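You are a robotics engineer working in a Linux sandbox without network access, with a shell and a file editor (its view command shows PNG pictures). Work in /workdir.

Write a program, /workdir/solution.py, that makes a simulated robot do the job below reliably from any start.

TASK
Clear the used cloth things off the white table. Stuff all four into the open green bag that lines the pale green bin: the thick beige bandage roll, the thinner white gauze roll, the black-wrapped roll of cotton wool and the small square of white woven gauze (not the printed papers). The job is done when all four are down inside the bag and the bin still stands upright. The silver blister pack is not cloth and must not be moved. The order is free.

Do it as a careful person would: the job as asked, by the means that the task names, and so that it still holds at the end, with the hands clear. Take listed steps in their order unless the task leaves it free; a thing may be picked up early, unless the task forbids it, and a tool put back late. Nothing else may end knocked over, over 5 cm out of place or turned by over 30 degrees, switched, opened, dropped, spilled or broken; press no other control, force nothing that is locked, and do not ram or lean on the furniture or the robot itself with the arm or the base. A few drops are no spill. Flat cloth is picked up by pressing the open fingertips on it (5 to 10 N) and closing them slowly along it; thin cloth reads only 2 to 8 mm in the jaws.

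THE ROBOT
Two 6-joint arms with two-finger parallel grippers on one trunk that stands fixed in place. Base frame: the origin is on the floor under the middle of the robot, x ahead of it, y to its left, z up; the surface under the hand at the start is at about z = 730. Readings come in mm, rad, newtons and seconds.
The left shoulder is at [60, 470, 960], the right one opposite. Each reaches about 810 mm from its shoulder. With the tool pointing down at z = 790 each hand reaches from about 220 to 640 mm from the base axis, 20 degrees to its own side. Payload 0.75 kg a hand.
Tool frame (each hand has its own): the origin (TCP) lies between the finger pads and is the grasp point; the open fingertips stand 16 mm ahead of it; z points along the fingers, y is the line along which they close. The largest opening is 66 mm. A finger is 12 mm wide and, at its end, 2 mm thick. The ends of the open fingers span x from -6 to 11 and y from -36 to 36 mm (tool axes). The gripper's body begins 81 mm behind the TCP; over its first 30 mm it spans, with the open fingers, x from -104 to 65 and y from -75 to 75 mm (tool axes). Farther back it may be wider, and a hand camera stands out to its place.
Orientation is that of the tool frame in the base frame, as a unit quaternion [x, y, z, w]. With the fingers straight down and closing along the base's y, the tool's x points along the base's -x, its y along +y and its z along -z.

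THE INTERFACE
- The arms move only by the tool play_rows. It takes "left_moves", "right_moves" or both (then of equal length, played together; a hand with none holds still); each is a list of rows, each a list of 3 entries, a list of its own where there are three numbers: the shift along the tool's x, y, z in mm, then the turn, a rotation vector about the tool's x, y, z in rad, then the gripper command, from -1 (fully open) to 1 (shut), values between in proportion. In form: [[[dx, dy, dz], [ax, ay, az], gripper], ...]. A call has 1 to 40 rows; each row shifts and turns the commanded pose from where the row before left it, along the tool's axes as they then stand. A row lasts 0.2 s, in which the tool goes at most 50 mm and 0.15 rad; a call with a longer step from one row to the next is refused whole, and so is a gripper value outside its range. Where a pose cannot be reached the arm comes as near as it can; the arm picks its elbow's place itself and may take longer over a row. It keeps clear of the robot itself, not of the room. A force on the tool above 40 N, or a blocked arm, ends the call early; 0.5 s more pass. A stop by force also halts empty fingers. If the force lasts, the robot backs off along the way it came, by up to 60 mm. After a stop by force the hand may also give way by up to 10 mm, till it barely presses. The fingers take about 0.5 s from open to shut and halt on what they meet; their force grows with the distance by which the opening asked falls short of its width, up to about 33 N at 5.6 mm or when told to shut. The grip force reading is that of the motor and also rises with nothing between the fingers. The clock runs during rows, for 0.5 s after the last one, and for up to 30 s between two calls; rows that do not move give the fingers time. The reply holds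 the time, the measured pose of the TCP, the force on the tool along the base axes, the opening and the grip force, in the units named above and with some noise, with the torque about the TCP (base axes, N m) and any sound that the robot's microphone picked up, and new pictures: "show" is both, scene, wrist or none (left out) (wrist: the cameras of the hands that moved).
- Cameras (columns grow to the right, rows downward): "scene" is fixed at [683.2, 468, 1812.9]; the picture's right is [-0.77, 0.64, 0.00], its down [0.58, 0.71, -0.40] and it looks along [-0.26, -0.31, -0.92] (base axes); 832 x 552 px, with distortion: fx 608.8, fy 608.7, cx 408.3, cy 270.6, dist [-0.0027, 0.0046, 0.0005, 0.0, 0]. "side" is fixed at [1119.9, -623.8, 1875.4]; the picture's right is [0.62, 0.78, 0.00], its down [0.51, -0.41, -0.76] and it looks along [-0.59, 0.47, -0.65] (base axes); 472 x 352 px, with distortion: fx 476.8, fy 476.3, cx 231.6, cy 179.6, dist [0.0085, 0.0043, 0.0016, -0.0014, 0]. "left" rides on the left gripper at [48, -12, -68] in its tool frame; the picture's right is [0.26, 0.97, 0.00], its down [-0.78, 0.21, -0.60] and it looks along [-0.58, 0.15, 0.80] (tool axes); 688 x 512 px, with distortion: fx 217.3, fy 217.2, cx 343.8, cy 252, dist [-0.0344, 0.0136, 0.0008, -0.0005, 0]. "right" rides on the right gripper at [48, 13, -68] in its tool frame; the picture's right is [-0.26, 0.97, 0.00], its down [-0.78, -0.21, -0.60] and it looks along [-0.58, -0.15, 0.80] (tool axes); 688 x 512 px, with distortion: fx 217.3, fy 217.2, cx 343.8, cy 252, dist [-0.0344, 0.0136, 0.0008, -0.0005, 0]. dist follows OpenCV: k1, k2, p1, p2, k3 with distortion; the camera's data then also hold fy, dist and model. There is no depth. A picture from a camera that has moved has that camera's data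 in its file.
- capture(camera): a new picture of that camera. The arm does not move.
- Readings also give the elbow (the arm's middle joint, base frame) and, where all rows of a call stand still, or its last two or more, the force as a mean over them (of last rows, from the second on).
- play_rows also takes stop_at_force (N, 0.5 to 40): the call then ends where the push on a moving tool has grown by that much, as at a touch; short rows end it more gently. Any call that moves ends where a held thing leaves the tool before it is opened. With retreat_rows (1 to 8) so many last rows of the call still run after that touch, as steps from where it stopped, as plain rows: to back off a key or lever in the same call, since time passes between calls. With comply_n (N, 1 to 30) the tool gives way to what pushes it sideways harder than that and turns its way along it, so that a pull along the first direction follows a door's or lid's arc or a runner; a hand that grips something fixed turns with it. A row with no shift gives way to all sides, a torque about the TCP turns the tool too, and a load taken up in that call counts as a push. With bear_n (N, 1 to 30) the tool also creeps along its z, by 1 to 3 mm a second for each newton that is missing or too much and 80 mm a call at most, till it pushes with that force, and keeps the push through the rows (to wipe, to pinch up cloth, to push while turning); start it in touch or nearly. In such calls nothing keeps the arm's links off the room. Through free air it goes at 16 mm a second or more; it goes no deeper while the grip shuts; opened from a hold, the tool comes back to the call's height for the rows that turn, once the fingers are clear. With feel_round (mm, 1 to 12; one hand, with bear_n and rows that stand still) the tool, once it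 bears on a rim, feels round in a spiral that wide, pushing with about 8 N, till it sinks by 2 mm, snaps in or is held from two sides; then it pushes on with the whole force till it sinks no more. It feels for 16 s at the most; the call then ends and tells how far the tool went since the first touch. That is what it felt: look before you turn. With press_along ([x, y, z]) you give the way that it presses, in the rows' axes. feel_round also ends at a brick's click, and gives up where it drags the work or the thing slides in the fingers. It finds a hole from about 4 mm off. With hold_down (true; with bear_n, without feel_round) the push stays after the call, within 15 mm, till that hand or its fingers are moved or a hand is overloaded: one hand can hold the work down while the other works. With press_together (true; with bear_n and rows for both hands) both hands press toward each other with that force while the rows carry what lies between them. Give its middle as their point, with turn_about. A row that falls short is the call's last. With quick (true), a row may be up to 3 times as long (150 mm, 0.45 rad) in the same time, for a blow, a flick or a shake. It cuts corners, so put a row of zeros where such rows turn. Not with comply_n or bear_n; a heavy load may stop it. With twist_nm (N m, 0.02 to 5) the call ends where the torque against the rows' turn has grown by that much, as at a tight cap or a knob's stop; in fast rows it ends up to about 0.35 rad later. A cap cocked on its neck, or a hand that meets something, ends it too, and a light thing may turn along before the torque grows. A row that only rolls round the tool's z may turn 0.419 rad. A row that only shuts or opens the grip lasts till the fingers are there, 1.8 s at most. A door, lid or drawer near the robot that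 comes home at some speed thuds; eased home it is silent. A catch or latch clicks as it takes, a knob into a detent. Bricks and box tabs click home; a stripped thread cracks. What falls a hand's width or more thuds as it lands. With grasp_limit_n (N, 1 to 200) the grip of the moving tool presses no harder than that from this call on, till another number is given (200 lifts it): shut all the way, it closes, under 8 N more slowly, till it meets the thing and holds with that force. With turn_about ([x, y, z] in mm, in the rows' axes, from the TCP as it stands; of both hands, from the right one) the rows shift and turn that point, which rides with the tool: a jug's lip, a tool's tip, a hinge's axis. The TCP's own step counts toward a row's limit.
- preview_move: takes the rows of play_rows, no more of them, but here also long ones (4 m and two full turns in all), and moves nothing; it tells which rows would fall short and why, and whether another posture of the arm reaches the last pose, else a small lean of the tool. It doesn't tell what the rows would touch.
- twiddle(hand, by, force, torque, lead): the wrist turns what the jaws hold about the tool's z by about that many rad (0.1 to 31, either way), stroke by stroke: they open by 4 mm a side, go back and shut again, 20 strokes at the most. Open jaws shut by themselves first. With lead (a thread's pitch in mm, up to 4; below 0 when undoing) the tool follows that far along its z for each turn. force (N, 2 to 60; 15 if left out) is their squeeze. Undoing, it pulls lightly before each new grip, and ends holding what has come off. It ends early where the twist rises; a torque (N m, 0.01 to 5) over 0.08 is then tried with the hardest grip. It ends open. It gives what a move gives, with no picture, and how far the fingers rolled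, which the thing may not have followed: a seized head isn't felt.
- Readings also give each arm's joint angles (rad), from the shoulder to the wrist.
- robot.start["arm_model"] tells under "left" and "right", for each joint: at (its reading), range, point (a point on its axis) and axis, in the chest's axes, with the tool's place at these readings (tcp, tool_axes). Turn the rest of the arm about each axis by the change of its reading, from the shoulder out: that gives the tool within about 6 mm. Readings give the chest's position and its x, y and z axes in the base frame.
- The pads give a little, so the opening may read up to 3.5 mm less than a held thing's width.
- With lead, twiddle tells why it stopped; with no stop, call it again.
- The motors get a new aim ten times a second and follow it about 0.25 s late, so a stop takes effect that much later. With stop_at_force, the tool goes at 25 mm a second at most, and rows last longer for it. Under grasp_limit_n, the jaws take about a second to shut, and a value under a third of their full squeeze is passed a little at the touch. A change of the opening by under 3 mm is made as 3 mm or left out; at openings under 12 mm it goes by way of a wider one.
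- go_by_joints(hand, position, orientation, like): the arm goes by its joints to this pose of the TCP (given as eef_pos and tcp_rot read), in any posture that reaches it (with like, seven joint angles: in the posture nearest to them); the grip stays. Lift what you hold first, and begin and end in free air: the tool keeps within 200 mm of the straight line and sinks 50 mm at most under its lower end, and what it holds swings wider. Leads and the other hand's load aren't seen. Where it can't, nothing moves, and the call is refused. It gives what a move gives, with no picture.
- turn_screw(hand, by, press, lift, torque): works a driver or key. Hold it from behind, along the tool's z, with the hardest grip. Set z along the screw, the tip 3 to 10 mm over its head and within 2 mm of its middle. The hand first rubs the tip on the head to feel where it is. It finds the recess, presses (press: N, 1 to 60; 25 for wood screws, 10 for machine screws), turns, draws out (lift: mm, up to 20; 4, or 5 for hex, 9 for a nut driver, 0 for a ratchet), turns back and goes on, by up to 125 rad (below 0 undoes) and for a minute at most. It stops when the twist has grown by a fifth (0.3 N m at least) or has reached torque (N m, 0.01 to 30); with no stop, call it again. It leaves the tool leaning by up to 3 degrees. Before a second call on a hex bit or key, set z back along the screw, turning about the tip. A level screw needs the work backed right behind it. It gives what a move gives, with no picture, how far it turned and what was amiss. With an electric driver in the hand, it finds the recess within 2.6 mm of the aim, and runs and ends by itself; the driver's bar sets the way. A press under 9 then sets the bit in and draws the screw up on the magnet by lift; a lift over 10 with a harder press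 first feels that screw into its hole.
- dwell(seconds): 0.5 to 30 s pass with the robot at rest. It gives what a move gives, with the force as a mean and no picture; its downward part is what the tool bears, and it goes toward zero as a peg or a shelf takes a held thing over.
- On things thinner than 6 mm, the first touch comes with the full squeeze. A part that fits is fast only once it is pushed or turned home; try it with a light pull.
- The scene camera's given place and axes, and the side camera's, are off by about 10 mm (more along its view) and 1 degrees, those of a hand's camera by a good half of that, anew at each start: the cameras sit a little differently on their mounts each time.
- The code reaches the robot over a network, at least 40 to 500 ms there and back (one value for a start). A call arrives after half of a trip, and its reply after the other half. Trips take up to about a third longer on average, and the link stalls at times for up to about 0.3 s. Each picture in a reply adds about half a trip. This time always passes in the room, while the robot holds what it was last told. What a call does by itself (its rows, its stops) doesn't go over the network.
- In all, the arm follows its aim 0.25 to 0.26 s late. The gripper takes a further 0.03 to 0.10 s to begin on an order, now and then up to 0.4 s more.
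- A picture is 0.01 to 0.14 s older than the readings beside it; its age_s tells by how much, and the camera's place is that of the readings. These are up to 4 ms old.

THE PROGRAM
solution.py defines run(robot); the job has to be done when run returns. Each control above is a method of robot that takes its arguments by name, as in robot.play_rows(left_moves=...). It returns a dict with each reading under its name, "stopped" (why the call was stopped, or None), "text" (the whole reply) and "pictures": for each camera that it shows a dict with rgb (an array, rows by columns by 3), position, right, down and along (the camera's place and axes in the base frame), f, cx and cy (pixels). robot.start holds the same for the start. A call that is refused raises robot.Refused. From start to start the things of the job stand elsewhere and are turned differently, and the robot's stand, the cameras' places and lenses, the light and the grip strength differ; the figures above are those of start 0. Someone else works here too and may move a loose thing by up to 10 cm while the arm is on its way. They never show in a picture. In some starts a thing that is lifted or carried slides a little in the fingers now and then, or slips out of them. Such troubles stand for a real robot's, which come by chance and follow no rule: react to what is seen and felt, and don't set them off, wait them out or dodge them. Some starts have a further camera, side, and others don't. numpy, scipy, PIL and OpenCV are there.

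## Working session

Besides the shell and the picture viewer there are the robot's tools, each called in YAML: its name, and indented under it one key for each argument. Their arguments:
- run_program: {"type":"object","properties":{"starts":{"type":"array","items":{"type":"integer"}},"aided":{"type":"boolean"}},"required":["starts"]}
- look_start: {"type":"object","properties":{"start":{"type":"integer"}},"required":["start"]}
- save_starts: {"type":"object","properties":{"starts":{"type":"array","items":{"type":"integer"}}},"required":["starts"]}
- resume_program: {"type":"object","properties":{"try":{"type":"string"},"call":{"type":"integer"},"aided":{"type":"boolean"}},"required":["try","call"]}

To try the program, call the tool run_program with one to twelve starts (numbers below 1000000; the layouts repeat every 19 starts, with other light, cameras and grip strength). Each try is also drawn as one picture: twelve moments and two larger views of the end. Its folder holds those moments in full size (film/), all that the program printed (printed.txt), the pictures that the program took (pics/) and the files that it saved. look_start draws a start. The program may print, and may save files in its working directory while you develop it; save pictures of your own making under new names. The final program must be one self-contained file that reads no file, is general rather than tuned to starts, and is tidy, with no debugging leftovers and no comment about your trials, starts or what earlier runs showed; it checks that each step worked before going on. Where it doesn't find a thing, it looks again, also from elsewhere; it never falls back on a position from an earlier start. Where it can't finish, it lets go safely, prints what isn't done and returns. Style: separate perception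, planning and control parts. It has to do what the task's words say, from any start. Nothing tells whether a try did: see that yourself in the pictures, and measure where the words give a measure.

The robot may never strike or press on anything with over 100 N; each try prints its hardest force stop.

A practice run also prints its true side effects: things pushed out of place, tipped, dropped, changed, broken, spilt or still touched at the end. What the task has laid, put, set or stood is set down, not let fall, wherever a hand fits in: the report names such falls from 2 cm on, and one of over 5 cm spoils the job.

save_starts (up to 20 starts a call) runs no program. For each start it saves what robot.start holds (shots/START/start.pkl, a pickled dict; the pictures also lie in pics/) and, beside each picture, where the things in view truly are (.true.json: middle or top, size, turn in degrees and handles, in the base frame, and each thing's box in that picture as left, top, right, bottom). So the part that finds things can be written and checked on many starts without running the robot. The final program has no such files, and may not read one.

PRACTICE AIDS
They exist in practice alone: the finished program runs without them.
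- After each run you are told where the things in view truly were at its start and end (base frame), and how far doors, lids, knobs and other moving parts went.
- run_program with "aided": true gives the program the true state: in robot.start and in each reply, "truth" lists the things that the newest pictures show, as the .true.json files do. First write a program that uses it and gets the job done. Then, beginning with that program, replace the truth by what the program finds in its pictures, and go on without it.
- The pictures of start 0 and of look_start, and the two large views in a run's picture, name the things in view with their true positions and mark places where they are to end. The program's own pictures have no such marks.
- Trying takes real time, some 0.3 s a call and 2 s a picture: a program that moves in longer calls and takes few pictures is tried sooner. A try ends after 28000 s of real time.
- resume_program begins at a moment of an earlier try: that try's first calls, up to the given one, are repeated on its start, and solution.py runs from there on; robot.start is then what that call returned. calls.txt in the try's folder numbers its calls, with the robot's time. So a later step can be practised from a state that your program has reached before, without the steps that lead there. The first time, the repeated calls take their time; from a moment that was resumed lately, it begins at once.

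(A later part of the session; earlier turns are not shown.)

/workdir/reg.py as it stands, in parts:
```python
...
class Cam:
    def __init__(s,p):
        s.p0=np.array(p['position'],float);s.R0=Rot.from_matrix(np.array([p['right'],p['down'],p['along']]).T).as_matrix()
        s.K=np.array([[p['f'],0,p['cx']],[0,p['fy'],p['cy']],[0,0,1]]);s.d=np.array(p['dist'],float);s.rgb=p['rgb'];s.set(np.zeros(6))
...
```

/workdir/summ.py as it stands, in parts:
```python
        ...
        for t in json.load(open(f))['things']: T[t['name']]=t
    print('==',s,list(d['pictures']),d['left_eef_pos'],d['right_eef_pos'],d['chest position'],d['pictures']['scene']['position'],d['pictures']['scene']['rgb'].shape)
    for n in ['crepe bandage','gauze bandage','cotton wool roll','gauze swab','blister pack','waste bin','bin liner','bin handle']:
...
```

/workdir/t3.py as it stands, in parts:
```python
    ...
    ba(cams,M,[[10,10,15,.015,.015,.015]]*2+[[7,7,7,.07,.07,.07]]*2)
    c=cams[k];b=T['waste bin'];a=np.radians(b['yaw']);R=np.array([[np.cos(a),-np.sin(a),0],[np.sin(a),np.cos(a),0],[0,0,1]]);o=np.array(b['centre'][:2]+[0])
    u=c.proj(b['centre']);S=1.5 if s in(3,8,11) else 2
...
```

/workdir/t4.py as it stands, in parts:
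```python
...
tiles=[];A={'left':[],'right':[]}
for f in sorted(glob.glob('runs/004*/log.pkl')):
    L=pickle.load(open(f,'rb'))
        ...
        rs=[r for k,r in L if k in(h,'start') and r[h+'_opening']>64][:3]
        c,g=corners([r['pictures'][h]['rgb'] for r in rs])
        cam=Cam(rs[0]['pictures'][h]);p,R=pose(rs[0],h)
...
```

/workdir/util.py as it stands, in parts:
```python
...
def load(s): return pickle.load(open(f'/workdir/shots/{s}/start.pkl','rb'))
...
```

View /workdir/v/a.png

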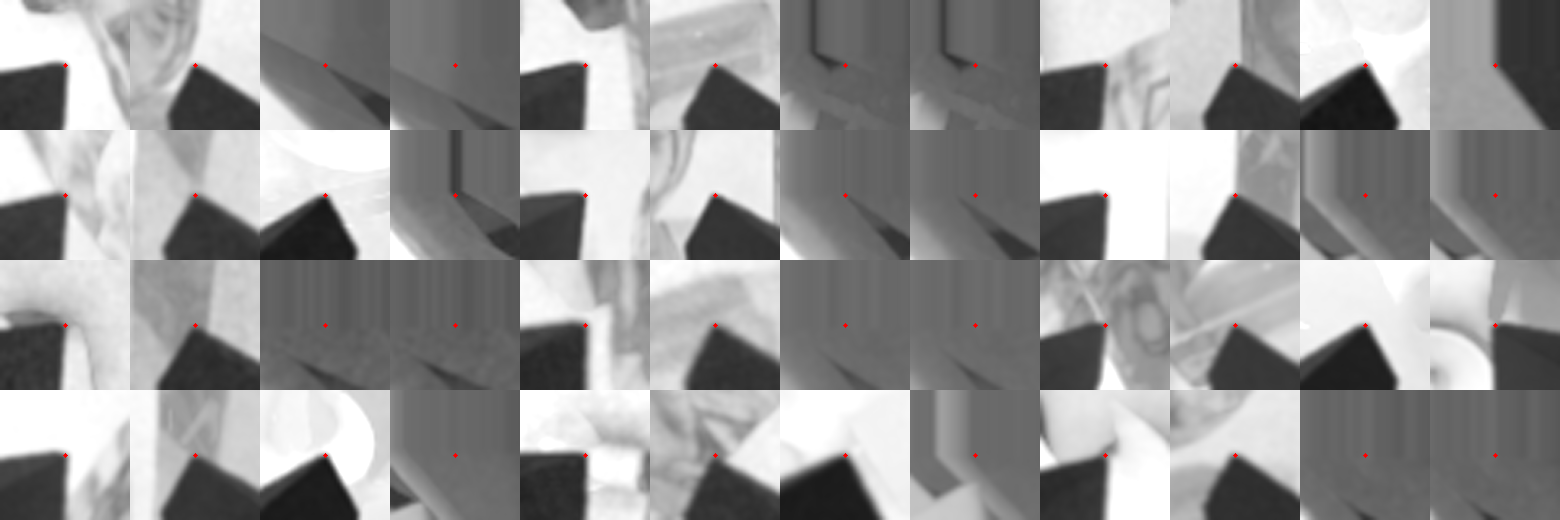

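```bash
cd /workdir; cat > src/1_geometry.py <<'E'
"""Clear three cloth rolls and a gauze square off a table into a lined bin.

Lengths are in mm, angles in rad, places in the base frame.  The parts:

  Geometry    the arms' kinematics and the shapes of the things
  Perception  calibrates cameras and arms on the table, finds the bin and the things
  Planning    grasps, places of release and paths that keep clear of the bin
  Control     moves a hand along a path and works its fingers
  Task        picks and stows one thing after another, and checks each step
"""
from dataclasses import dataclass
from itertools import product

import cv2
import numpy as np
from scipy import optimize, sparse
from scipy.spatial.transform import Rotation

# ======================================================================== Geometry

HANDS = ("left", "right")
TABLE_Z = 730.0
UP = np.array([0.0, 0.0, 1.0])
FULL_OPENING = 66.0
TIP_AHEAD = 16.0


def rotation(vector):
    return Rotation.from_rotvec(vector).as_matrix()


def rotation_vector(matrix):
    return Rotation.from_matrix(matrix).as_rotvec()


def turn(axis, angle):
    """Rotation matrices about the x (0), y (1) or z (2) axis, for one angle or an array of them."""
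    cos, sin = np.cos(angle), np.sin(angle)
    i, j = (axis + 1) % 3, (axis + 2) % 3
    matrix = np.zeros(np.shape(angle) + (3, 3))
    matrix[..., axis, axis] = 1
    matrix[..., i, i], matrix[..., j, j] = cos, cos
    matrix[..., i, j], matrix[..., j, i] = -sin, sin
    return matrix


def heading(angle):
    return turn(2, angle)[..., 0]


def downward(azimuth, lean=0.0, twist=0.0):
    """Tool axes: fingers down, leaning towards an azimuth, then twisted about themselves."""
    return turn(2, azimuth) @ turn(1, np.pi - lean) @ turn(2, twist)


def grid(*axes):
    """Every combination of the given values, as one array for each axis."""
    return np.array(list(product(*axes)), float).T


class Chain:
    """Kinematics of one arm.  Its angles: waist, shoulder, elbow, forearm roll, wrist pitch, twist."""

    UPPER_ARM = np.array([59.55, 0.0, 300.0])
    FOREARM = 300.0
    WRIST_TO_TCP = 199.7
    LOWEST = np.array([-1.9, -1.2, 0.42, -1.7, 0.25, -2.7])
    HIGHEST = np.array([1.9, 1.17, 2.7, 1.7, 2.1, 2.7])

    def __init__(self, hand, start):
        self.hand = hand
        model = start["arm_model"][hand]
        self.shoulder = np.add(start["chest position"], model["point"][1])
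        side = np.sign(model["axis"][0][2])
        self.signs = np.array([side, 1, 1, side, 1, side])

    def angles(self, reading):
        return np.delete(reading[f"{self.hand}_joint angles"], 2) * self.signs

    def azimuth(self, point):
        offset = np.asarray(point)[..., :2] - self.shoulder[:2]
        return np.arctan2(offset[..., 1], offset[..., 0])

    def links(self, angles):
        """Origin and axes of upper arm, forearm and tool, for one posture or an array of them."""
        q = np.moveaxis(angles, -1, 0)
        upper = turn(2, q[0]) @ turn(1, q[1])
        fore = upper @ turn(1, q[2])
        tool = fore @ turn(2, q[3]) @ turn(1, q[4]) @ turn(2, q[5])
        elbow = self.shoulder + upper @ self.UPPER_ARM
        tcp = elbow + self.FOREARM * fore[..., 2] + self.WRIST_TO_TCP * tool[..., 2]
        return (np.broadcast_to(self.shoulder, elbow.shape), upper), (elbow, fore), (tcp, tool)

    def tool(self, angles):
        return self.links(angles)[2]

    def solve(self, tcp, axes):
        """The elbow-up postures for these tool poses; the arm points at those that are too far."""
        wrist = tcp - self.WRIST_TO_TCP * axes[..., 2] - self.shoulder
        upper, crook = np.linalg.norm(self.UPPER_ARM), np.arctan2(self.UPPER_ARM[0], self.UPPER_ARM[2])
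        span = np.linalg.norm(wrist, axis=-1)
        bend = np.arccos(np.clip((span**2 - upper**2 - self.FOREARM**2) / (2 * upper * self.FOREARM), -1, 1))
        waist = np.arctan2(wrist[..., 1], wrist[..., 0])
        shoulder = (np.arccos(wrist[..., 2] / span) - crook
                    - np.arctan2(self.FOREARM * np.sin(bend), upper + self.FOREARM * np.cos(bend)))
        elbow = bend + crook
        rest = np.swapaxes(turn(2, waist) @ turn(1, shoulder + elbow), -1, -2) @ axes
        return np.stack([waist, shoulder, elbow, np.arctan2(rest[..., 1, 2], rest[..., 0, 2]),
                         np.arccos(np.clip(rest[..., 2, 2], -1, 1)),
                         np.arctan2(rest[..., 2, 1], -rest[..., 2, 0])], -1)

    def allows(self, angles, slack=0.0):
        """Whether postures keep off the joints' ends, the stretched elbow and the straight wrist."""
        return np.all((angles > self.LOWEST - slack) & (angles < self.HIGHEST + slack), axis=-1)

E
cat > src/2_calib.py <<'E'

# ======================================================================== Perception

class TableGrid:
    """Square cells over a part of the table; rows run along x and columns along y."""

    def __init__(self, low, high, cell=1.0):
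        self.low, self.cell = np.asarray(low, float), cell
        self.xy = np.stack(np.meshgrid(np.arange(low[0], high[0], cell), np.arange(low[1], high[1], cell),
                                       indexing="ij"), -1)

    def points(self, height):
        return np.dstack([self.xy, np.full(self.xy.shape[:2], height)])

    def place(self, pixels):
        return self.low + np.asarray(pixels, float)[..., ::-1] * self.cell


class View:
    """A picture with its lens and the best known pose of its camera."""

    def __init__(self, camera, picture):
        self.camera = camera
        self.rgb = np.ascontiguousarray(picture["rgb"], np.uint8)
        self.focal = np.array([picture["f"], picture.get("fy", picture["f"])])
        self.centre = np.array([picture["cx"], picture["cy"]])
        self.distortion = np.array(picture.get("dist", np.zeros(5)), float)
        self.position = np.array(picture["position"], float)
        self.axes = Rotation.from_matrix(np.array([picture[k] for k in ("right", "down", "along")]).T).as_matrix()
        self.given = self.position, self.axes
        self.angles = self.opening = None
        self.fingers = np.zeros(self.rgb.shape[:2], bool)

    def project(self, points):
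        local = (points - self.position) @ self.axes
        x, y = np.moveaxis(np.clip(local[..., :2] / np.maximum(local[..., 2:], 1e-3), -3, 3), -1, 0)
        k1, k2, p1, p2, k3 = self.distortion
        r2 = x * x + y * y
        gain = 1 + r2 * (k1 + r2 * (k2 + r2 * k3))
        bent = np.stack([x * gain + 2 * p1 * x * y + p2 * (r2 + 2 * x * x),
                         y * gain + 2 * p2 * x * y + p1 * (r2 + 2 * y * y)], -1)
        return bent * self.focal + self.centre

    def rays(self, pixels):
        """Directions in the camera's own axes."""
        bent = ((np.asarray(pixels, float) - self.centre) / self.focal).reshape(-1, 1, 2)
        flat = cv2.undistortPointsIter(bent, np.eye(3), self.distortion, None, None, (3, 30, 1e-8))[:, 0]
        return np.column_stack([flat, np.ones(len(flat))])

    def at_height(self, rays, height):
        ways = rays @ self.axes.T
        return self.position + ways * (height - self.position[2]) / ways[:, 2:]

    def sample(self, image, points):
        """An image's values at a 2-D array of points, and whether each point is in view."""
        pixels = self.project(points).astype(np.float32)
        column, row = pixels[..., 0], pixels[..., 1]
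        free = np.uint8(~self.fingers)
        free[:2] = free[-2:] = free[:, :2] = free[:, -2:] = 0
        return (cv2.remap(image, column, row, cv2.INTER_LINEAR, borderMode=cv2.BORDER_REPLICATE),
                cv2.remap(free, column, row, cv2.INTER_NEAREST) > 0)

    def brightness(self):
        """Grey values, as a share of the bright surfaces' value."""
        grey = cv2.GaussianBlur(self.rgb.mean(2, dtype=np.float32), (0, 0), 0.7)
        return grey / max(float(np.percentile(grey[~self.fingers], 88)), 1.0)


class Landmarks:
    """Marks on the table in one view, described as seen from straight above."""

    AREA = TableGrid((200, -650), (950, 650), 1.25)
    FINDER = cv2.SIFT_create(contrastThreshold=0.015)

    def __init__(self, view):
        self.view = view
        points = self.AREA.points(TABLE_Z)
        top, seen = view.sample(view.brightness(), points)
        seen &= np.linalg.norm(self.AREA.xy - view.position[:2], axis=-1) < 3 * (view.position[2] - TABLE_Z)
        top = np.uint8(np.clip(top * 190, 0, 255))
        found = self.FINDER.detect(top, cv2.erode(np.uint8(seen), np.ones((7, 7))))
        upright = [cv2.KeyPoint(*k.pt, k.size, 0, k.response, k.octave) for k in {k.pt: k for k in found}.values()]
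        upright, self.looks = self.FINDER.compute(top, upright)
        self.rays = np.zeros((0, 3))
        if upright:
            places = self.AREA.place([k.pt for k in upright])
            self.rays = view.rays(view.project(np.column_stack([places, np.full(len(places), TABLE_Z)])))

    def match(self, other, within):
        """Ray pairs of the marks that both views show in one plane, less than `within` apart."""
        if min(len(self.rays), len(other.rays)) < 8:
            return None
        mine, theirs = (side.view.at_height(side.rays, TABLE_Z)[:, :2] for side in (self, other))
        near = np.uint8(np.linalg.norm(mine[:, None] - theirs, axis=-1) < within + 30)
        pairs = np.array([(two[0].queryIdx, two[0].trainIdx)
                          for two in cv2.BFMatcher().knnMatch(self.looks, other.looks, k=2, mask=near)
                          if len(two) == 2 and two[0].distance < min(0.8 * two[1].distance, 260)], int).reshape(-1, 2)
        pairs = pairs[np.linalg.norm(mine[pairs[:, 0]] - theirs[pairs[:, 1]], axis=1) < within]
        if len(pairs) < 8:
            return None
        _, agree = cv2.findHomography(mine[pairs[:, 0]], theirs[pairs[:, 1]], cv2.RANSAC, 2.0)
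        if agree is None or agree.sum() < 8:
            return None
        pairs = pairs[agree.ravel() > 0]
        pairs = pairs[np.unique(np.linspace(0, len(pairs) - 1, 50).astype(int))]
        return self.rays[pairs[:, 0]], other.rays[pairs[:, 1]]


def finger_mask(brightness):
    """The dark shapes that rise from the foot of a hand camera's picture."""
    dark = cv2.morphologyEx(np.uint8(brightness < 0.42), cv2.MORPH_OPEN, np.ones((3, 3)))
    dark[:150] = 0
    _, labels = cv2.connectedComponents(dark)
    return np.isin(labels, np.setdiff1d(labels[-40], 0))


def fingertip_pixels(brightness, expected):
    """The leading corners of the two open fingers, searched for round their expected pixels."""
    rows, columns = np.nonzero(finger_mask(brightness))
    corners = []
    for (column, row), inward in zip(expected, (1, -1)):
        near = np.hypot(columns - column, rows - row) < 60
        if not near.any():
            return None
        best = np.argmax(inward * columns[near] - 1.3 * rows[near])
        corner = np.float32([[columns[near][best], rows[near][best]]])
        corners.append(cv2.cornerSubPix(np.clip(brightness, 0.25, 0.6), corner, (5, 5), (-1, -1), (3, 30, 0.01))[0])
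    return np.array(corners) if np.abs(np.array(corners) - expected).max() < 50 else None


class Calibration:
    """Finds where the cameras and the hands truly are by making all pictures agree on the table.

    Unknowns, in blocks of six: each fixed camera's pose, each arm's joint offsets, each hand
    camera's seat on its mount, and the play that is left over in each picture from a hand.
    """

    FIXED_SPREAD = np.array([10, 10, 14, 0.015, 0.015, 0.015])
    JOINT_SPREAD = np.radians([1.5, 1.5, 2, 3, 4, 4])
    MOUNT_SPREAD = np.array([5, 5, 6, 0.01, 0.01, 0.01])
    PLAY_SPREAD = np.array([2.5, 2.5, 2.5, 0.009, 0.009, 0.009])
    TIP_CORNERS = np.array([[5.0, -33.0, TIP_AHEAD], [5.0, 33.0, TIP_AHEAD]])

    def __init__(self, chains):
        self.chains = chains
        self.values, self.spreads = {}, {}
        self.mounts, self.open_views, self.tip_rays = {}, {hand: [] for hand in HANDS}, {}
        self.marks, self.anchors, self.matches = [], [], {}
        for hand in HANDS:
            self._declare(("joints", hand), self.JOINT_SPREAD)
            self._declare(("mount", hand), self.MOUNT_SPREAD)

    def _declare(self, key, spread):
        self.values.setdefault(key, np.zeros(6))
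        self.spreads[key] = spread

    def joint_offsets(self, hand):
        return self.values["joints", hand]

    def view(self, camera, reading):
        """A view of a reading's picture, posed as well as the calibration so far can tell."""
        view = View(camera, reading["pictures"][camera])
        if camera in HANDS:
            view.angles, view.opening = self.chains[camera].angles(reading), reading[f"{camera}_opening"]
            view.fingers = cv2.dilate(np.uint8(finger_mask(view.brightness())), np.ones((7, 7))) > 0
            tcp, axes = self.chains[camera].tool(view.angles)
            self.mounts.setdefault(camera, ((view.position - tcp) @ axes, axes.T @ view.axes))
            self._declare(view, self.PLAY_SPREAD)
        else:
            self._declare(camera, self.FIXED_SPREAD)
        view.position, view.axes = self._pose(view, self._unknowns(view))
        return view

    def add(self, view, anchor=False):
        """Ties a view to the anchor views and the latest one; an anchor stays for all later views."""
        marks = Landmarks(view)
        for other in self.anchors + [last for last in self.marks[-1:] if last not in self.anchors]:
            rays = marks.match(other, 130 if anchor else 25)
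            if rays:
                self.matches[view, other.view] = rays
        self.marks.append(marks)
        if anchor:
            self.anchors.append(marks)
            if view.camera in HANDS and view.opening > FULL_OPENING - 1.5:
                self._find_fingertips(view)

    def _find_fingertips(self, view):
        self.open_views[view.camera].append(view.brightness())
        tcp, axes = self.chains[view.camera].tool(view.angles)
        local = (tcp + self.TIP_CORNERS @ axes.T - view.given[0]) @ view.given[1]
        expected = local[:, :2] / local[:, 2:] * view.focal + view.centre
        pixels = fingertip_pixels(np.max(self.open_views[view.camera], 0), expected)
        if pixels is not None:
            self.tip_rays[view.camera] = view.rays(pixels)

    @staticmethod
    def _keys(view):
        return [("joints", view.camera), ("mount", view.camera), view] if view.camera in HANDS else [view.camera]

    def _unknowns(self, view):
        return np.concatenate([self.values[key] for key in self._keys(view)])

    def _seat(self, hand, error):
        place, axes = self.mounts[hand]
        return place + error[..., :3], rotation(error[..., 3:]) @ axes

    def _tool(self, view, unknowns):
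        tcp, axes = self.chains[view.camera].tool(view.angles + unknowns[..., :6])
        return tcp + unknowns[..., 12:15], rotation(unknowns[..., 15:]) @ axes

    def _pose(self, view, unknowns):
        if view.camera not in HANDS:
            return view.given[0] + unknowns[..., :3], rotation(unknowns[..., 3:]) @ view.given[1]
        tcp, axes = self._tool(view, unknowns)
        place, seat = self._seat(view.camera, unknowns[..., 6:12])
        return tcp + (axes @ place[..., None])[..., 0], axes @ seat

    def true_tool(self, view):
        """Where the hand truly was when it took this view."""
        return self._tool(view, self._unknowns(view))

    def _tip_misfit(self, hand, error):
        place, axes = self._seat(hand, error)
        local = (self.TIP_CORNERS - place) @ axes
        return (local[:, :2] / local[:, 2:] - self.tip_rays[hand][:, :2]).ravel() / 0.003

    @staticmethod
    def _mark_misfit(positions, ways, focals):
        """How far apart pairs of rays meet the table, in pixels."""
        reach = ways * (TABLE_Z - positions[..., 2:]) / ways[..., 2:]
        ends, pixel_size = positions + reach, np.linalg.norm(reach, axis=-1) / focals
        return (ends[0] - ends[1])[:, :2] / np.hypot(*pixel_size)[:, None]

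    def _mark_equations(self, views, tolerance):
        """Weighted misfits of all matched marks, and their slopes by the views' poses."""
        index = np.array([np.concatenate([np.full(len(rays[0]), views.index(pair[side]))
                                          for pair, rays in self.matches.items()]) for side in (0, 1)])
        ways = np.array([np.concatenate([rays[side] @ pair[side].axes.T for pair, rays in self.matches.items()])
                         for side in (0, 1)])
        positions = np.array([view.position for view in views])[index]
        focals = np.array([view.focal[0] for view in views])[index]
        misfit = self._mark_misfit(positions, ways, focals)
        slopes = np.zeros(misfit.shape + (2, 6))
        for side, k in product((0, 1), range(6)):
            nudged, step = [positions.copy(), ways.copy()], np.eye(3)[k % 3] * 1e-5
            nudged[k // 3][side] += step if k < 3 else np.cross(step, ways[side])
            slopes[:, :, side, k] = (self._mark_misfit(*nudged, focals) - misfit) / 1e-5
        weight = 0.7 / np.sqrt(1 + (misfit**2).sum(1) / tolerance**2)
        columns = np.broadcast_to(6 * index.T[:, None, :, None] + np.arange(6), slopes.shape)
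        matrix = sparse.csr_matrix(((slopes * weight[:, None, None, None]).ravel(), columns.ravel(),
                                    np.arange(0, slopes.size + 1, 12)), shape=(misfit.size, 6 * len(views)))
        return matrix, (misfit * weight[:, None]).ravel()

    def solve(self, tolerance=4.0):
        """Gauss-Newton steps that heed ever smaller misfits only, so that false matches drop out."""
        views = [marks.view for marks in self.marks]
        keys = list(dict.fromkeys(key for view in views for key in self._keys(view)))
        block = {key: np.arange(6 * i, 6 * i + 6) for i, key in enumerate(keys)}
        stiffness = np.concatenate([self.spreads[key] for key in keys])**-2.0
        while tolerance > 0.25:
            normal, gradient = np.diag(stiffness), stiffness * np.concatenate([self.values[key] for key in keys])
            if self.matches:
                by_unknowns = np.zeros((6 * len(views), 6 * len(keys)))
                for i, view in enumerate(views):
                    unknowns = self._unknowns(view)
                    position, axes = self._pose(view, unknowns + 1e-5 * np.eye(len(unknowns)))
                    change = np.hstack([position - view.position, rotation_vector(axes @ view.axes.T)])
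                    by_unknowns[6 * i:6 * i + 6, np.concatenate([block[k] for k in self._keys(view)])] = change.T / 1e-5
                slopes, misfit = self._mark_equations(views, max(tolerance, 0.6))
                normal += by_unknowns.T @ ((slopes.T @ slopes) @ by_unknowns)
                gradient += by_unknowns.T @ (slopes.T @ misfit)
            for hand in self.tip_rays:
                error, rows = self.values["mount", hand], block["mount", hand]
                slopes = optimize.approx_fprime(error, lambda e: self._tip_misfit(hand, e), 1e-6)
                normal[np.ix_(rows, rows)] += slopes.T @ slopes
                gradient[rows] += slopes.T @ self._tip_misfit(hand, error)
            step = np.linalg.solve(normal, gradient)
            for key in keys:
                self.values[key] = self.values[key] - step[block[key]]
            for view in views:
                view.position, view.axes = self._pose(view, self._unknowns(view))
            tolerance *= 0.7

E
cat > build.py <<'E'
import glob,sys
src=''.join(open(f).read() for f in sorted(glob.glob('/workdir/src/[0-9]*.py'))).rstrip('\n')+'\n'
open('/workdir/lib.py','w').write(src)
if len(sys.argv)>1:
    open('/workdir/solution.py','w').write(src+('' if sys.argv[1]=='final' else '\n\n'+open(sys.argv[1]).read()))
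E
python3 build.py; cat > t5.py <<'E'
from lib import *
import pickle,glob,time,sys
np.set_printoptions(suppress=True,precision=1,linewidth=200)
for f in sorted(glob.glob('runs/004*/log.pkl')):
    L=pickle.load(open(f,'rb'));st=L[0][1];t=time.process_time()
    ch={h:Chain(h,st) for h in HANDS};cal=Calibration(ch);V=[]
    for c in st['pictures']:
        v=cal.view(c,st);cal.add(v,True);V.append(v)
    cal.solve(40);p0=[v.position.copy() for v in V]
    for i,(h,r) in enumerate(L[1:]):
        v=cal.view(h,r);an=i in(0,3,4,5);cal.add(v,an);V.append(v);cal.solve(20 if an else 4)
    print(f[5:16],'t %.0f'%(time.process_time()-t),[sum(len(m[0]) for k,m in cal.matches.items() if v in k) for v in V],'scene moved',V[0].position-p0[0])
    for h in HANDS:
        vs=[v for v in V if v.camera==h];play=np.array([cal.values[v] for v in vs])
        e=np.array([cal.true_tool(v)[0]-ch[h].tool(v.angles)[0] for v in vs])
        print('  ',h[0],'dq',np.degrees(cal.values['joints',h]),'mnt',cal.values['mount',h][:3],h in cal.tip_rays,'play',np.abs(play[:,:3]).max(0),np.degrees(np.abs(play[:,3:]).max(0)),'e0',e[0],'e',e[-2])
    pickle.dump((V,{t['name']:t for _,r in L[::-1] for t in r['truth']}),open(f.replace('log','views'),'wb'))
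E
export OMP_NUM_THREADS=1; python3 t5.py
```

```text
004_start11 t 6 [372, 304, 335, 73, 253, 194, 269, 230, 220, 226, 129, 28, 0, 225] scene moved [ 9.3 -0.6 -8.7]
   l dq [ 1.3 -0.3 -0.  -3.9  0.4 -2.4] mnt [ 4.6  2.4 -6.8] True play [0.5 1.8 1. ] [0.1 0.1 0.2] e0 [-5.2 -4.2  2.4] e [-3.4 -4.3  1.8]
   r dq [ 0.3  0.4 -0.1 -1.1  1.7  1.9] mnt [-4.  -2.9 -3.6] True play [0.7 0.8 1. ] [0.1 0.1 0.2] e0 [-4.2 -1.4 -0.6] e [-3.8 -3.8 -5.3]
004_start14 t 6 [168, 185, 337, 115, 219, 182, 243, 176, 134, 144, 82, 13, 0, 168] scene moved [ 0.5 -0.7  0.7]
   l dq [ 0.6  0.1  0.7  0.6 -2.5 -2. ] mnt [2.8 0.4 3.4] True play [0.4 0.5 0.7] [0.1 0.1 0.1] e0 [ 9.7 -0.4 -3.3] e [ 8.6  2.3 -4.8]
   r dq [-0.4 -0.4  0.3  2.6 -3.1  2.8] mnt [-3.6  1.7  1.5] True play [1.4 1.3 0.6] [0.1 0.1 0.2] e0 [9.3 7.7 0.2] e [4.6 6.9 6.9]
004_start19 t 6 [165, 229, 288, 123, 212, 179, 158, 91, 219, 62, 82, 14, 0, 166] scene moved [-0.7 -0.4 -1.7]
   l dq [ 1.1 -0.1  0.5 -2.4  2.3 -1.6] mnt [ 1.  -3.3 -3.8] True play [0.6 0.7 0.7] [0.3 0.3 0.1] e0 [-7.   6.2 -1.8] e [-9.3  2.5 -2.5]
   r dq [-0.2 -0.2  0.8  1.8  0.5 -1.8] mnt [-1.8  4.8  2.1] True play [1.  1.3 0.9] [0.3 0.2 0.2] e0 [-3.7  5.9 -3.7] e [-4.5 -4.8 -3.8]
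004_start20 t 6 [122, 174, 279, 62, 208, 136, 139, 107, 194, 192, 91, 22, 0, 162] scene moved [ 0.5 -3.2 -2.4]
   l dq [-0.2 -0.2 -0.   0.1 -2.  -0.3] mnt [ 1.2 -2.7  3.4] True play [0.9 1.3 0.6] [0.3 0.1 0.2] e0 [ 3.8 -4.9  0.8] e [ 6.  -2.6  0.8]
   r dq [ 0.8  0.5 -0.4 -3.4  0.2 -0.3] mnt [-1.4  0.4  0.9] True play [1.4 1.1 0.4] [0.2 0.3 0.3] e0 [ 2.2 -7.4  0.2] e [-1.5  3.1 -2.2]
004_start23 t 6 [202, 205, 287, 209, 233, 178, 176, 96, 242, 171, 62, 10, 0, 199] scene moved [-3.   4.4 -3.4]
   l dq [ 0.3  0.3 -0.   1.   0.6  2.6] mnt [-1.4 -2.7 -9.1] True play [0.5 0.7 0.3] [0.2 0.2 0.1] e0 [ 2.6  4.6 -1.5] e [ 0.5  5.6 -1.8]
   r dq [ 0.3  0.4 -0.5  0.7 -0.5 -2.4] mnt [-3.1  1.1 -0.9] True play [1.9 0.6 1. ] [0.1 0.2 0.3] e0 [3.4 3.8 0.9] e [-0.8  5.1 -0.4]
004_start26 t 5 [240, 234, 294, 56, 208, 134, 110, 74, 221, 241, 89, 0, 0, 215] scene moved [-0.2  1.   3.1]
   l dq [ 0.3  0.   0.4  2.7  2.5 -0.8] mnt [-0.4 -1.7  2.4] True play [0.3 1.4 1.3] [0.5 0.1 0.1] e0 [ 1.1 13.3 -0.5] e [-6.1 13.4 -2.7]
   r dq [ 0.7  0.   0.3  0.7 -0.3  0.5] mnt [-9.  1.  8.] True play [1.1 1.  0.4] [0.1 0.1 0.1] e0 [ 0.9  6.4 -1.6] e [-6.8  6.  -1.7]
004_start27 t 6 [117, 94, 196, 42, 141, 119, 118, 92, 160, 194, 129, 73, 0, 157] scene moved [ 0.8  5.4 -4.3]
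   l dq [ 0.6 -0.1  0.3 -0.2  1.3  1.6] mnt [-4.4 -3.5 10. ] True play [0.2 0.5 0.6] [0.3 0.1 0.1] e0 [-1.4  5.7 -0.3] e [-4.9  4.5 -1.2]
   r dq [ 0.2 -0.2  0.2  0.2  0.3  3.5] mnt [  0.9  -0.7 -14. ] True play [0.8 0.8 0.6] [0.2 0.1 0. ] e0 [-2.2  1.6 -0.2] e [-2.6 -0.1  0.4]
004_start29 t 5 [81, 116, 180, 39, 140, 119, 124, 79, 155, 159, 82, 30, 0, 132] scene moved [ 2.8  0.1 -2.3]
   l dq [-1.6  0.1  0.2  4.4 -3.  -1.6] mnt [-1.9  4.7  3.4] True play [0.6 0.6 0.6] [0.2 0.2 0.2] e0 [10.1 -4.9 -0.5] e [10.2 -1.8 -1.5]
   r dq [-0.2  0.1 -0.1  0.7  0.2 -2.7] mnt [ 0.2  2.2 -9.2] True play [1.7 0.7 0.3] [0.2 0.2 0. ] e0 [-0.6  1.5 -0.1] e [ 0.5 -1.1 -0.8]
004_start3/ t 5 [183, 262, 404, 90, 215, 149, 253, 170, 213, 62, 55, 8, 0, 188] scene moved [ 0.3  1.1 -1.5]
   l dq [-0.1  0.4  0.1  1.7  1.2  2.3] mnt [10.2 -5.  -7.1] True play [0.7 0.9 0.6] [0.2 0.1 0.2] e0 [ 0.8  4.8 -3.1] e [-0.7  5.5 -3.8]
   r dq [ 1.4  0.1  0.7 -2.9 -1.4 -4.1] mnt [-1.8  0.5  2.9] True play [1.7 0.8 1. ] [0.4 0.2 0.2] e0 [ 3.9 -3.3 -4.2] e [-8.4  7.7 -2. ]
004_start35 t 5 [171, 180, 232, 73, 198, 146, 158, 62, 197, 166, 77, 9, 0, 167] scene moved [3.5 6.4 5.4]
   l dq [-1.1  0.3  0.3  3.2 -1.8 -0.8] mnt [-4.  -2.   2.4] True play [0.3 0.5 0.5] [0.3 0.1 0. ] e0 [ 8.3 -0.3 -2.6] e [ 6.1  0.2 -3.3]
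   r dq [ 0.6  0.1 -0.1 -0.4 -1.1 -0.4] mnt [-6.1 -2.3  3.1] True play [1.  0.4 0.5] [0.2 0.1 0.2] e0 [ 4.3  1.5 -0.6] e [-1.7  7.1  1.2]
004_start37 t 5 [130, 98, 151, 78, 155, 113, 114, 81, 162, 181, 80, 10, 0, 133] scene moved [ 0.5  0.3 -0.4]
   l dq [ 0.4 -0.1 -0.5 -1.1  1.2  1.8] mnt [-6.   6.4 -2. ] True play [0.4 0.3 0.3] [0.1 0.1 0.1] e0 [-3.3  1.8  2.8] e [-3.1  0.1  3.6]
   r dq [ 1.1  0.4 -0.4 -3.8  1.2  5.5] mnt [-17.   -4.8  12.8] True play [0.8 0.9 1. ] [0.1 0.1 0.2] e0 [-1.6 -7.5  0.5] e [-4.7  2.  -3.4]
004_start51 t 5 [154, 223, 211, 56, 170, 148, 207, 88, 208, 193, 107, 25, 0, 186] scene moved [0.3 1.  1.9]
   l dq [ 0.9 -0.4  0.6 -3.1 -0.4  3. ] mnt [4.  0.2 2.2] True play [0.6 1.3 0.4] [0.2 0.1 0.2] e0 [-3.7 -2.2 -0.7] e [-3.2 -4.8 -1. ]
   r dq [-0.5 -0.5  1.2  1.5  0.5 -1.5] mnt [-10.5  -3.2  -0.7] True play [0.9 0.9 0.6] [0.  0.2 0.1] e0 [-5.2  3.8 -3.7] e [-3.  -7.1 -2.8]
```

```bash
cd /workdir; sed -i 's/PLAY_SPREAD = .*/PLAY_SPREAD = np.array([1.6, 1.6, 1.6, 0.006, 0.006, 0.006])/' src/2_calib.py; python3 build.py; cat > t6.py <<'E'
from lib import *
import pickle,sys
rows=[]
for s in sys.argv[1:]:
    V,T=pickle.load(open(f'runs/004_start{s}/views.pkl','rb'))
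    c=np.array(T['gauze swab']['centre']);G=TableGrid(c[:2]+[-90,-240],c[:2]+[230,190],1.3);r1=[];r2=[]
    for i in [0,7,9,10,12]:
        v=V[i];im,ok=v.sample(v.rgb.astype(np.float32),G.points(735))
        L=np.log(cv2.GaussianBlur(im,(0,0),1.5)+1);w=L[...,0]*.6+L[...,1]*.4-L[...,2];w-=np.median(w[ok])
        a=np.uint8(np.clip(im[:,:,::-1]*170/np.percentile(im[ok],80),0,255))*ok[...,None]
        q=np.array(T['gauze swab']['corners'])[:,:2];cv2.polylines(a,[np.int32((q-G.low)[:,::-1]/G.cell*8)],True,(0,0,255),1,cv2.LINE_AA,3)
        r1.append(a);r2.append(cv2.applyColorMap(np.uint8(np.clip(w*800+64,0,255)),cv2.COLORMAP_TURBO)*ok[...,None])
    rows+=[np.hstack(r1),np.hstack(r2)]
cv2.imwrite('v/a.png',np.vstack(rows))
E
python3 t6.py 11 27 37
```

```text
(no output)
```

View /workdir/v/a.png

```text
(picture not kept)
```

```bash
cd /workdir; ls . src runs; cat > t7.py <<'E'
from lib import *
import pickle,glob
np.set_printoptions(suppress=True,precision=3,linewidth=200)
for f in sorted(glob.glob('runs/004*/views.pkl')):
    V,T=pickle.load(open(f,'rb'));c=np.array(T['gauze swab']['centre'])
    pts={'swab':c,'gauze':np.add(T['gauze bandage']['centre'],[0,-12,0]),'crepe':T['crepe bandage']['centre'],'cotton':T['cotton wool roll']['centre'],'list':c+[15,-200,0],'stamp':np.array([-20,-385,20])+c}
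    for i in [0,9]:
        v=V[i];G=TableGrid(c[:2]+[-40,-240],c[:2]+[300,150],3);im,ok=v.sample(v.rgb.astype(np.float32),G.points(730));ref=np.median(im[ok],0);o=[]
        for n,p in pts.items():
            P=np.array(p,float)+np.dstack([*np.meshgrid(np.arange(-6,7),np.arange(-6,7)),np.zeros((13,13))])
            a,k=v.sample(v.rgb.astype(np.float32),P);a=np.log(a.reshape(-1,3).mean(0)/ref)
            o.append('%s %.2f %.3f %.3f'%(n,np.exp(a.mean()),a[0]*.5+a[1]*.5-a[2],a[1]-.5*a[0]-.5*a[2]) if k.all() else n+' -')
        print(f[14:16],v.camera[:2],ref.round(),' | '.join(o))
E
OMP_NUM_THREADS=1 python3 t7.py
```

```text
.:
build.py
grid.py
kin.py
lib.py
mont.py
pics
reg.py
runs
shots
solution.py
src
start0
summ.py
t1.py
t2.py
t3.py
t4.py
t5.py
t6.py
util.py
v

runs:
002_start2
003_start3
004_start11
004_start14
004_start19
004_start20
004_start23
004_start26
004_start27
004_start29
004_start3
004_start35
004_start37
004_start51

src:
1_geometry.py
2_calib.py
11 sc [121. 120. 116.] swab 1.11 0.026 0.008 | gauze 1.04 0.047 0.011 | crepe 0.61 -0.092 0.181 | cotton 0.14 -0.099 0.012 | list 0.78 0.024 0.004 | stamp 0.22 0.666 0.073
11 ri [107. 107. 103.] swab 0.71 0.072 0.018 | gauze - | crepe 0.36 0.383 0.101 | cotton 0.14 -0.064 0.048 | list 1.25 0.008 -0.000 | stamp -
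14 sc [ 89.  96. 102.] swab 1.13 0.044 0.008 | gauze 1.04 0.068 0.011 | crepe 0.53 0.314 0.087 | cotton 0.27 -0.098 -0.001 | list 1.06 0.013 0.003 | stamp 0.38 0.477 0.029
14 ri [89. 90. 91.] swab 1.07 0.042 0.014 | gauze 0.78 0.060 0.019 | crepe 0.55 0.325 0.097 | cotton 0.15 -0.133 0.009 | list 1.12 0.009 0.010 | stamp -
19 sc [92. 96. 93.] swab 1.13 0.031 0.009 | gauze 0.83 0.066 0.021 | crepe 0.50 0.311 0.094 | cotton 0.21 -0.113 0.026 | list 1.08 -0.011 -0.002 | stamp 0.37 0.587 0.076
19 ri [88. 95. 98.] swab 1.12 0.050 0.010 | gauze 0.99 0.074 0.014 | crepe 0.40 0.353 0.095 | cotton 0.16 -0.129 0.038 | list - | stamp -
20 sc [123. 117. 114.] swab 1.09 0.042 0.008 | gauze 0.91 0.062 0.013 | crepe 0.45 0.317 0.082 | cotton 0.15 -0.067 -0.011 | list 0.99 0.012 0.007 | stamp 0.39 0.371 0.011
20 ri [116. 116. 116.] swab 1.15 0.048 0.011 | gauze - | crepe 0.58 0.311 0.088 | cotton 0.14 -0.101 0.002 | list 1.11 0.020 0.008 | stamp -
23 sc [121. 129. 133.] swab 1.13 0.043 0.007 | gauze 0.95 0.068 0.013 | crepe 0.55 0.300 0.082 | cotton 0.26 -0.085 -0.013 | list 0.93 0.016 0.006 | stamp 0.36 0.477 0.034
23 ri [105. 108. 107.] swab 1.14 0.042 0.009 | gauze - | crepe 0.54 0.327 0.091 | cotton 0.16 -0.092 0.034 | list 1.08 0.015 0.004 | stamp -
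26 sc [112. 106.  98.] swab 1.12 0.054 0.010 | gauze 0.86 0.075 0.013 | crepe 0.54 0.323 0.089 | cotton 0.21 -0.033 0.007 | list 0.69 0.023 0.006 | stamp -
26 ri [122. 114. 104.] swab 0.84 0.055 0.021 | gauze 0.73 0.075 0.022 | crepe 0.55 0.323 0.096 | cotton 0.16 -0.049 0.019 | list 0.98 0.018 0.006 | stamp -
27 sc [89. 90. 88.] swab 1.18 0.043 0.008 | gauze 1.10 0.069 0.012 | crepe 0.55 0.327 0.087 | cotton 0.19 -0.093 0.022 | list 0.58 0.015 0.008 | stamp -
27 ri [84. 87. 87.] swab 1.11 0.041 0.013 | gauze - | crepe 0.52 0.342 0.105 | cotton 0.12 -0.156 0.048 | list 1.09 0.010 0.006 | stamp -
29 sc [135. 149. 156.] swab 1.11 0.049 0.007 | gauze 0.83 0.080 0.031 | crepe 0.53 0.300 0.080 | cotton 0.22 -0.093 0.006 | list 0.93 0.017 0.004 | stamp 0.28 0.600 0.061
29 ri [125. 133. 139.] swab 1.06 0.046 0.013 | gauze - | crepe 0.59 0.292 0.083 | cotton 0.16 -0.110 0.032 | list 1.08 0.016 0.008 | stamp -
3/ sc [110. 112. 107.] swab 1.26 0.031 0.009 | gauze 0.82 0.079 0.024 | crepe 0.58 0.305 0.089 | cotton 0.24 -0.063 0.018 | list 1.13 -0.000 0.004 | stamp 0.36 0.606 0.069
3/ ri [137. 142. 141.] swab 1.18 0.044 0.008 | gauze 0.84 0.073 0.014 | crepe 0.38 0.333 0.093 | cotton 0.20 -0.087 0.020 | list - | stamp -
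35 sc [109. 116. 120.] swab 1.05 0.047 0.009 | gauze 0.97 0.069 0.012 | crepe 0.46 0.313 0.096 | cotton 0.20 -0.108 0.015 | list 0.70 0.029 0.006 | stamp 0.27 0.656 0.076
35 ri [110. 111. 115.] swab 1.05 0.045 0.010 | gauze 0.75 0.063 0.011 | crepe 0.55 0.309 0.086 | cotton 0.15 -0.090 0.018 | list 1.01 0.017 0.009 | stamp -
37 sc [96. 95. 94.] swab 1.16 0.048 0.014 | gauze 0.89 0.078 0.019 | crepe 0.53 0.326 0.092 | cotton 0.17 -0.092 0.013 | list 0.78 0.027 0.010 | stamp 0.30 0.662 0.079
37 ri [108. 109. 108.] swab 1.04 0.046 0.010 | gauze 0.72 0.072 0.015 | crepe 0.53 0.315 0.083 | cotton 0.13 -0.097 0.033 | list 1.11 0.020 0.006 | stamp -
51 sc [116. 119. 122.] swab 1.13 0.049 0.006 | gauze 0.91 0.080 0.015 | crepe 0.52 0.323 0.085 | cotton 0.20 -0.102 -0.001 | list 0.88 0.030 0.004 | stamp -
51 ri [123. 125. 127.] swab 1.05 0.046 0.011 | gauze - | crepe 0.55 0.317 0.088 | cotton 0.15 -0.087 0.038 | list 1.11 0.017 0.007 | stamp -
```

```bash
cd /workdir; cat > t8.py <<'E'
from lib import *
import pickle,sys
rows=[]
for s in sys.argv[1:]:
    V,T=pickle.load(open(f'runs/004_start{s}/views.pkl','rb'))
    b=T['waste bin'];R=turn(2,np.radians(b['yaw']));G=TableGrid((-190,-190),(230,190),1.4);r1=[];r2=[]
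    for i,z in [(0,990),([v.camera for v in V[:4]].index('left'),990),(4,990),(5,990),(6,990),(4,870)]:
        v=V[i];im,ok=v.sample(v.rgb.astype(np.float32),TableGrid((300,-250),(750,150),4).points(730));ref=np.median(im[ok],0)
        im,ok=v.sample(v.rgb.astype(np.float32),G.points(z)@R.T+(b['centre'][:2]+[0]))
        L=np.log((cv2.GaussianBlur(im,(0,0),1.)+2)/ref);w=L[...,1]-.5*L[...,0]-.5*L[...,2]
        a=np.uint8(np.clip(im[:,:,::-1]*190/ref[::-1],0,255))*ok[...,None]
        g=cv2.applyColorMap(np.uint8(np.clip(w*900+40,0,255)),cv2.COLORMAP_TURBO)*ok[...,None]
        if z==990:
          for q in [(115,0),(-115,0),(0,115),(0,-115),(106,106),(-106,-106)]:
            for m in(a,g): cv2.circle(m,tuple(np.int32((np.array(q)-G.low)[::-1]/G.cell)),2,(0,0,255),-1)
        r1.append(a);r2.append(g)
    rows+=[np.hstack(r1),np.hstack(r2)]
cv2.imwrite('v/a.png',np.vstack(rows))
E
python3 t8.py 14 37
```

```text
(no output)
```

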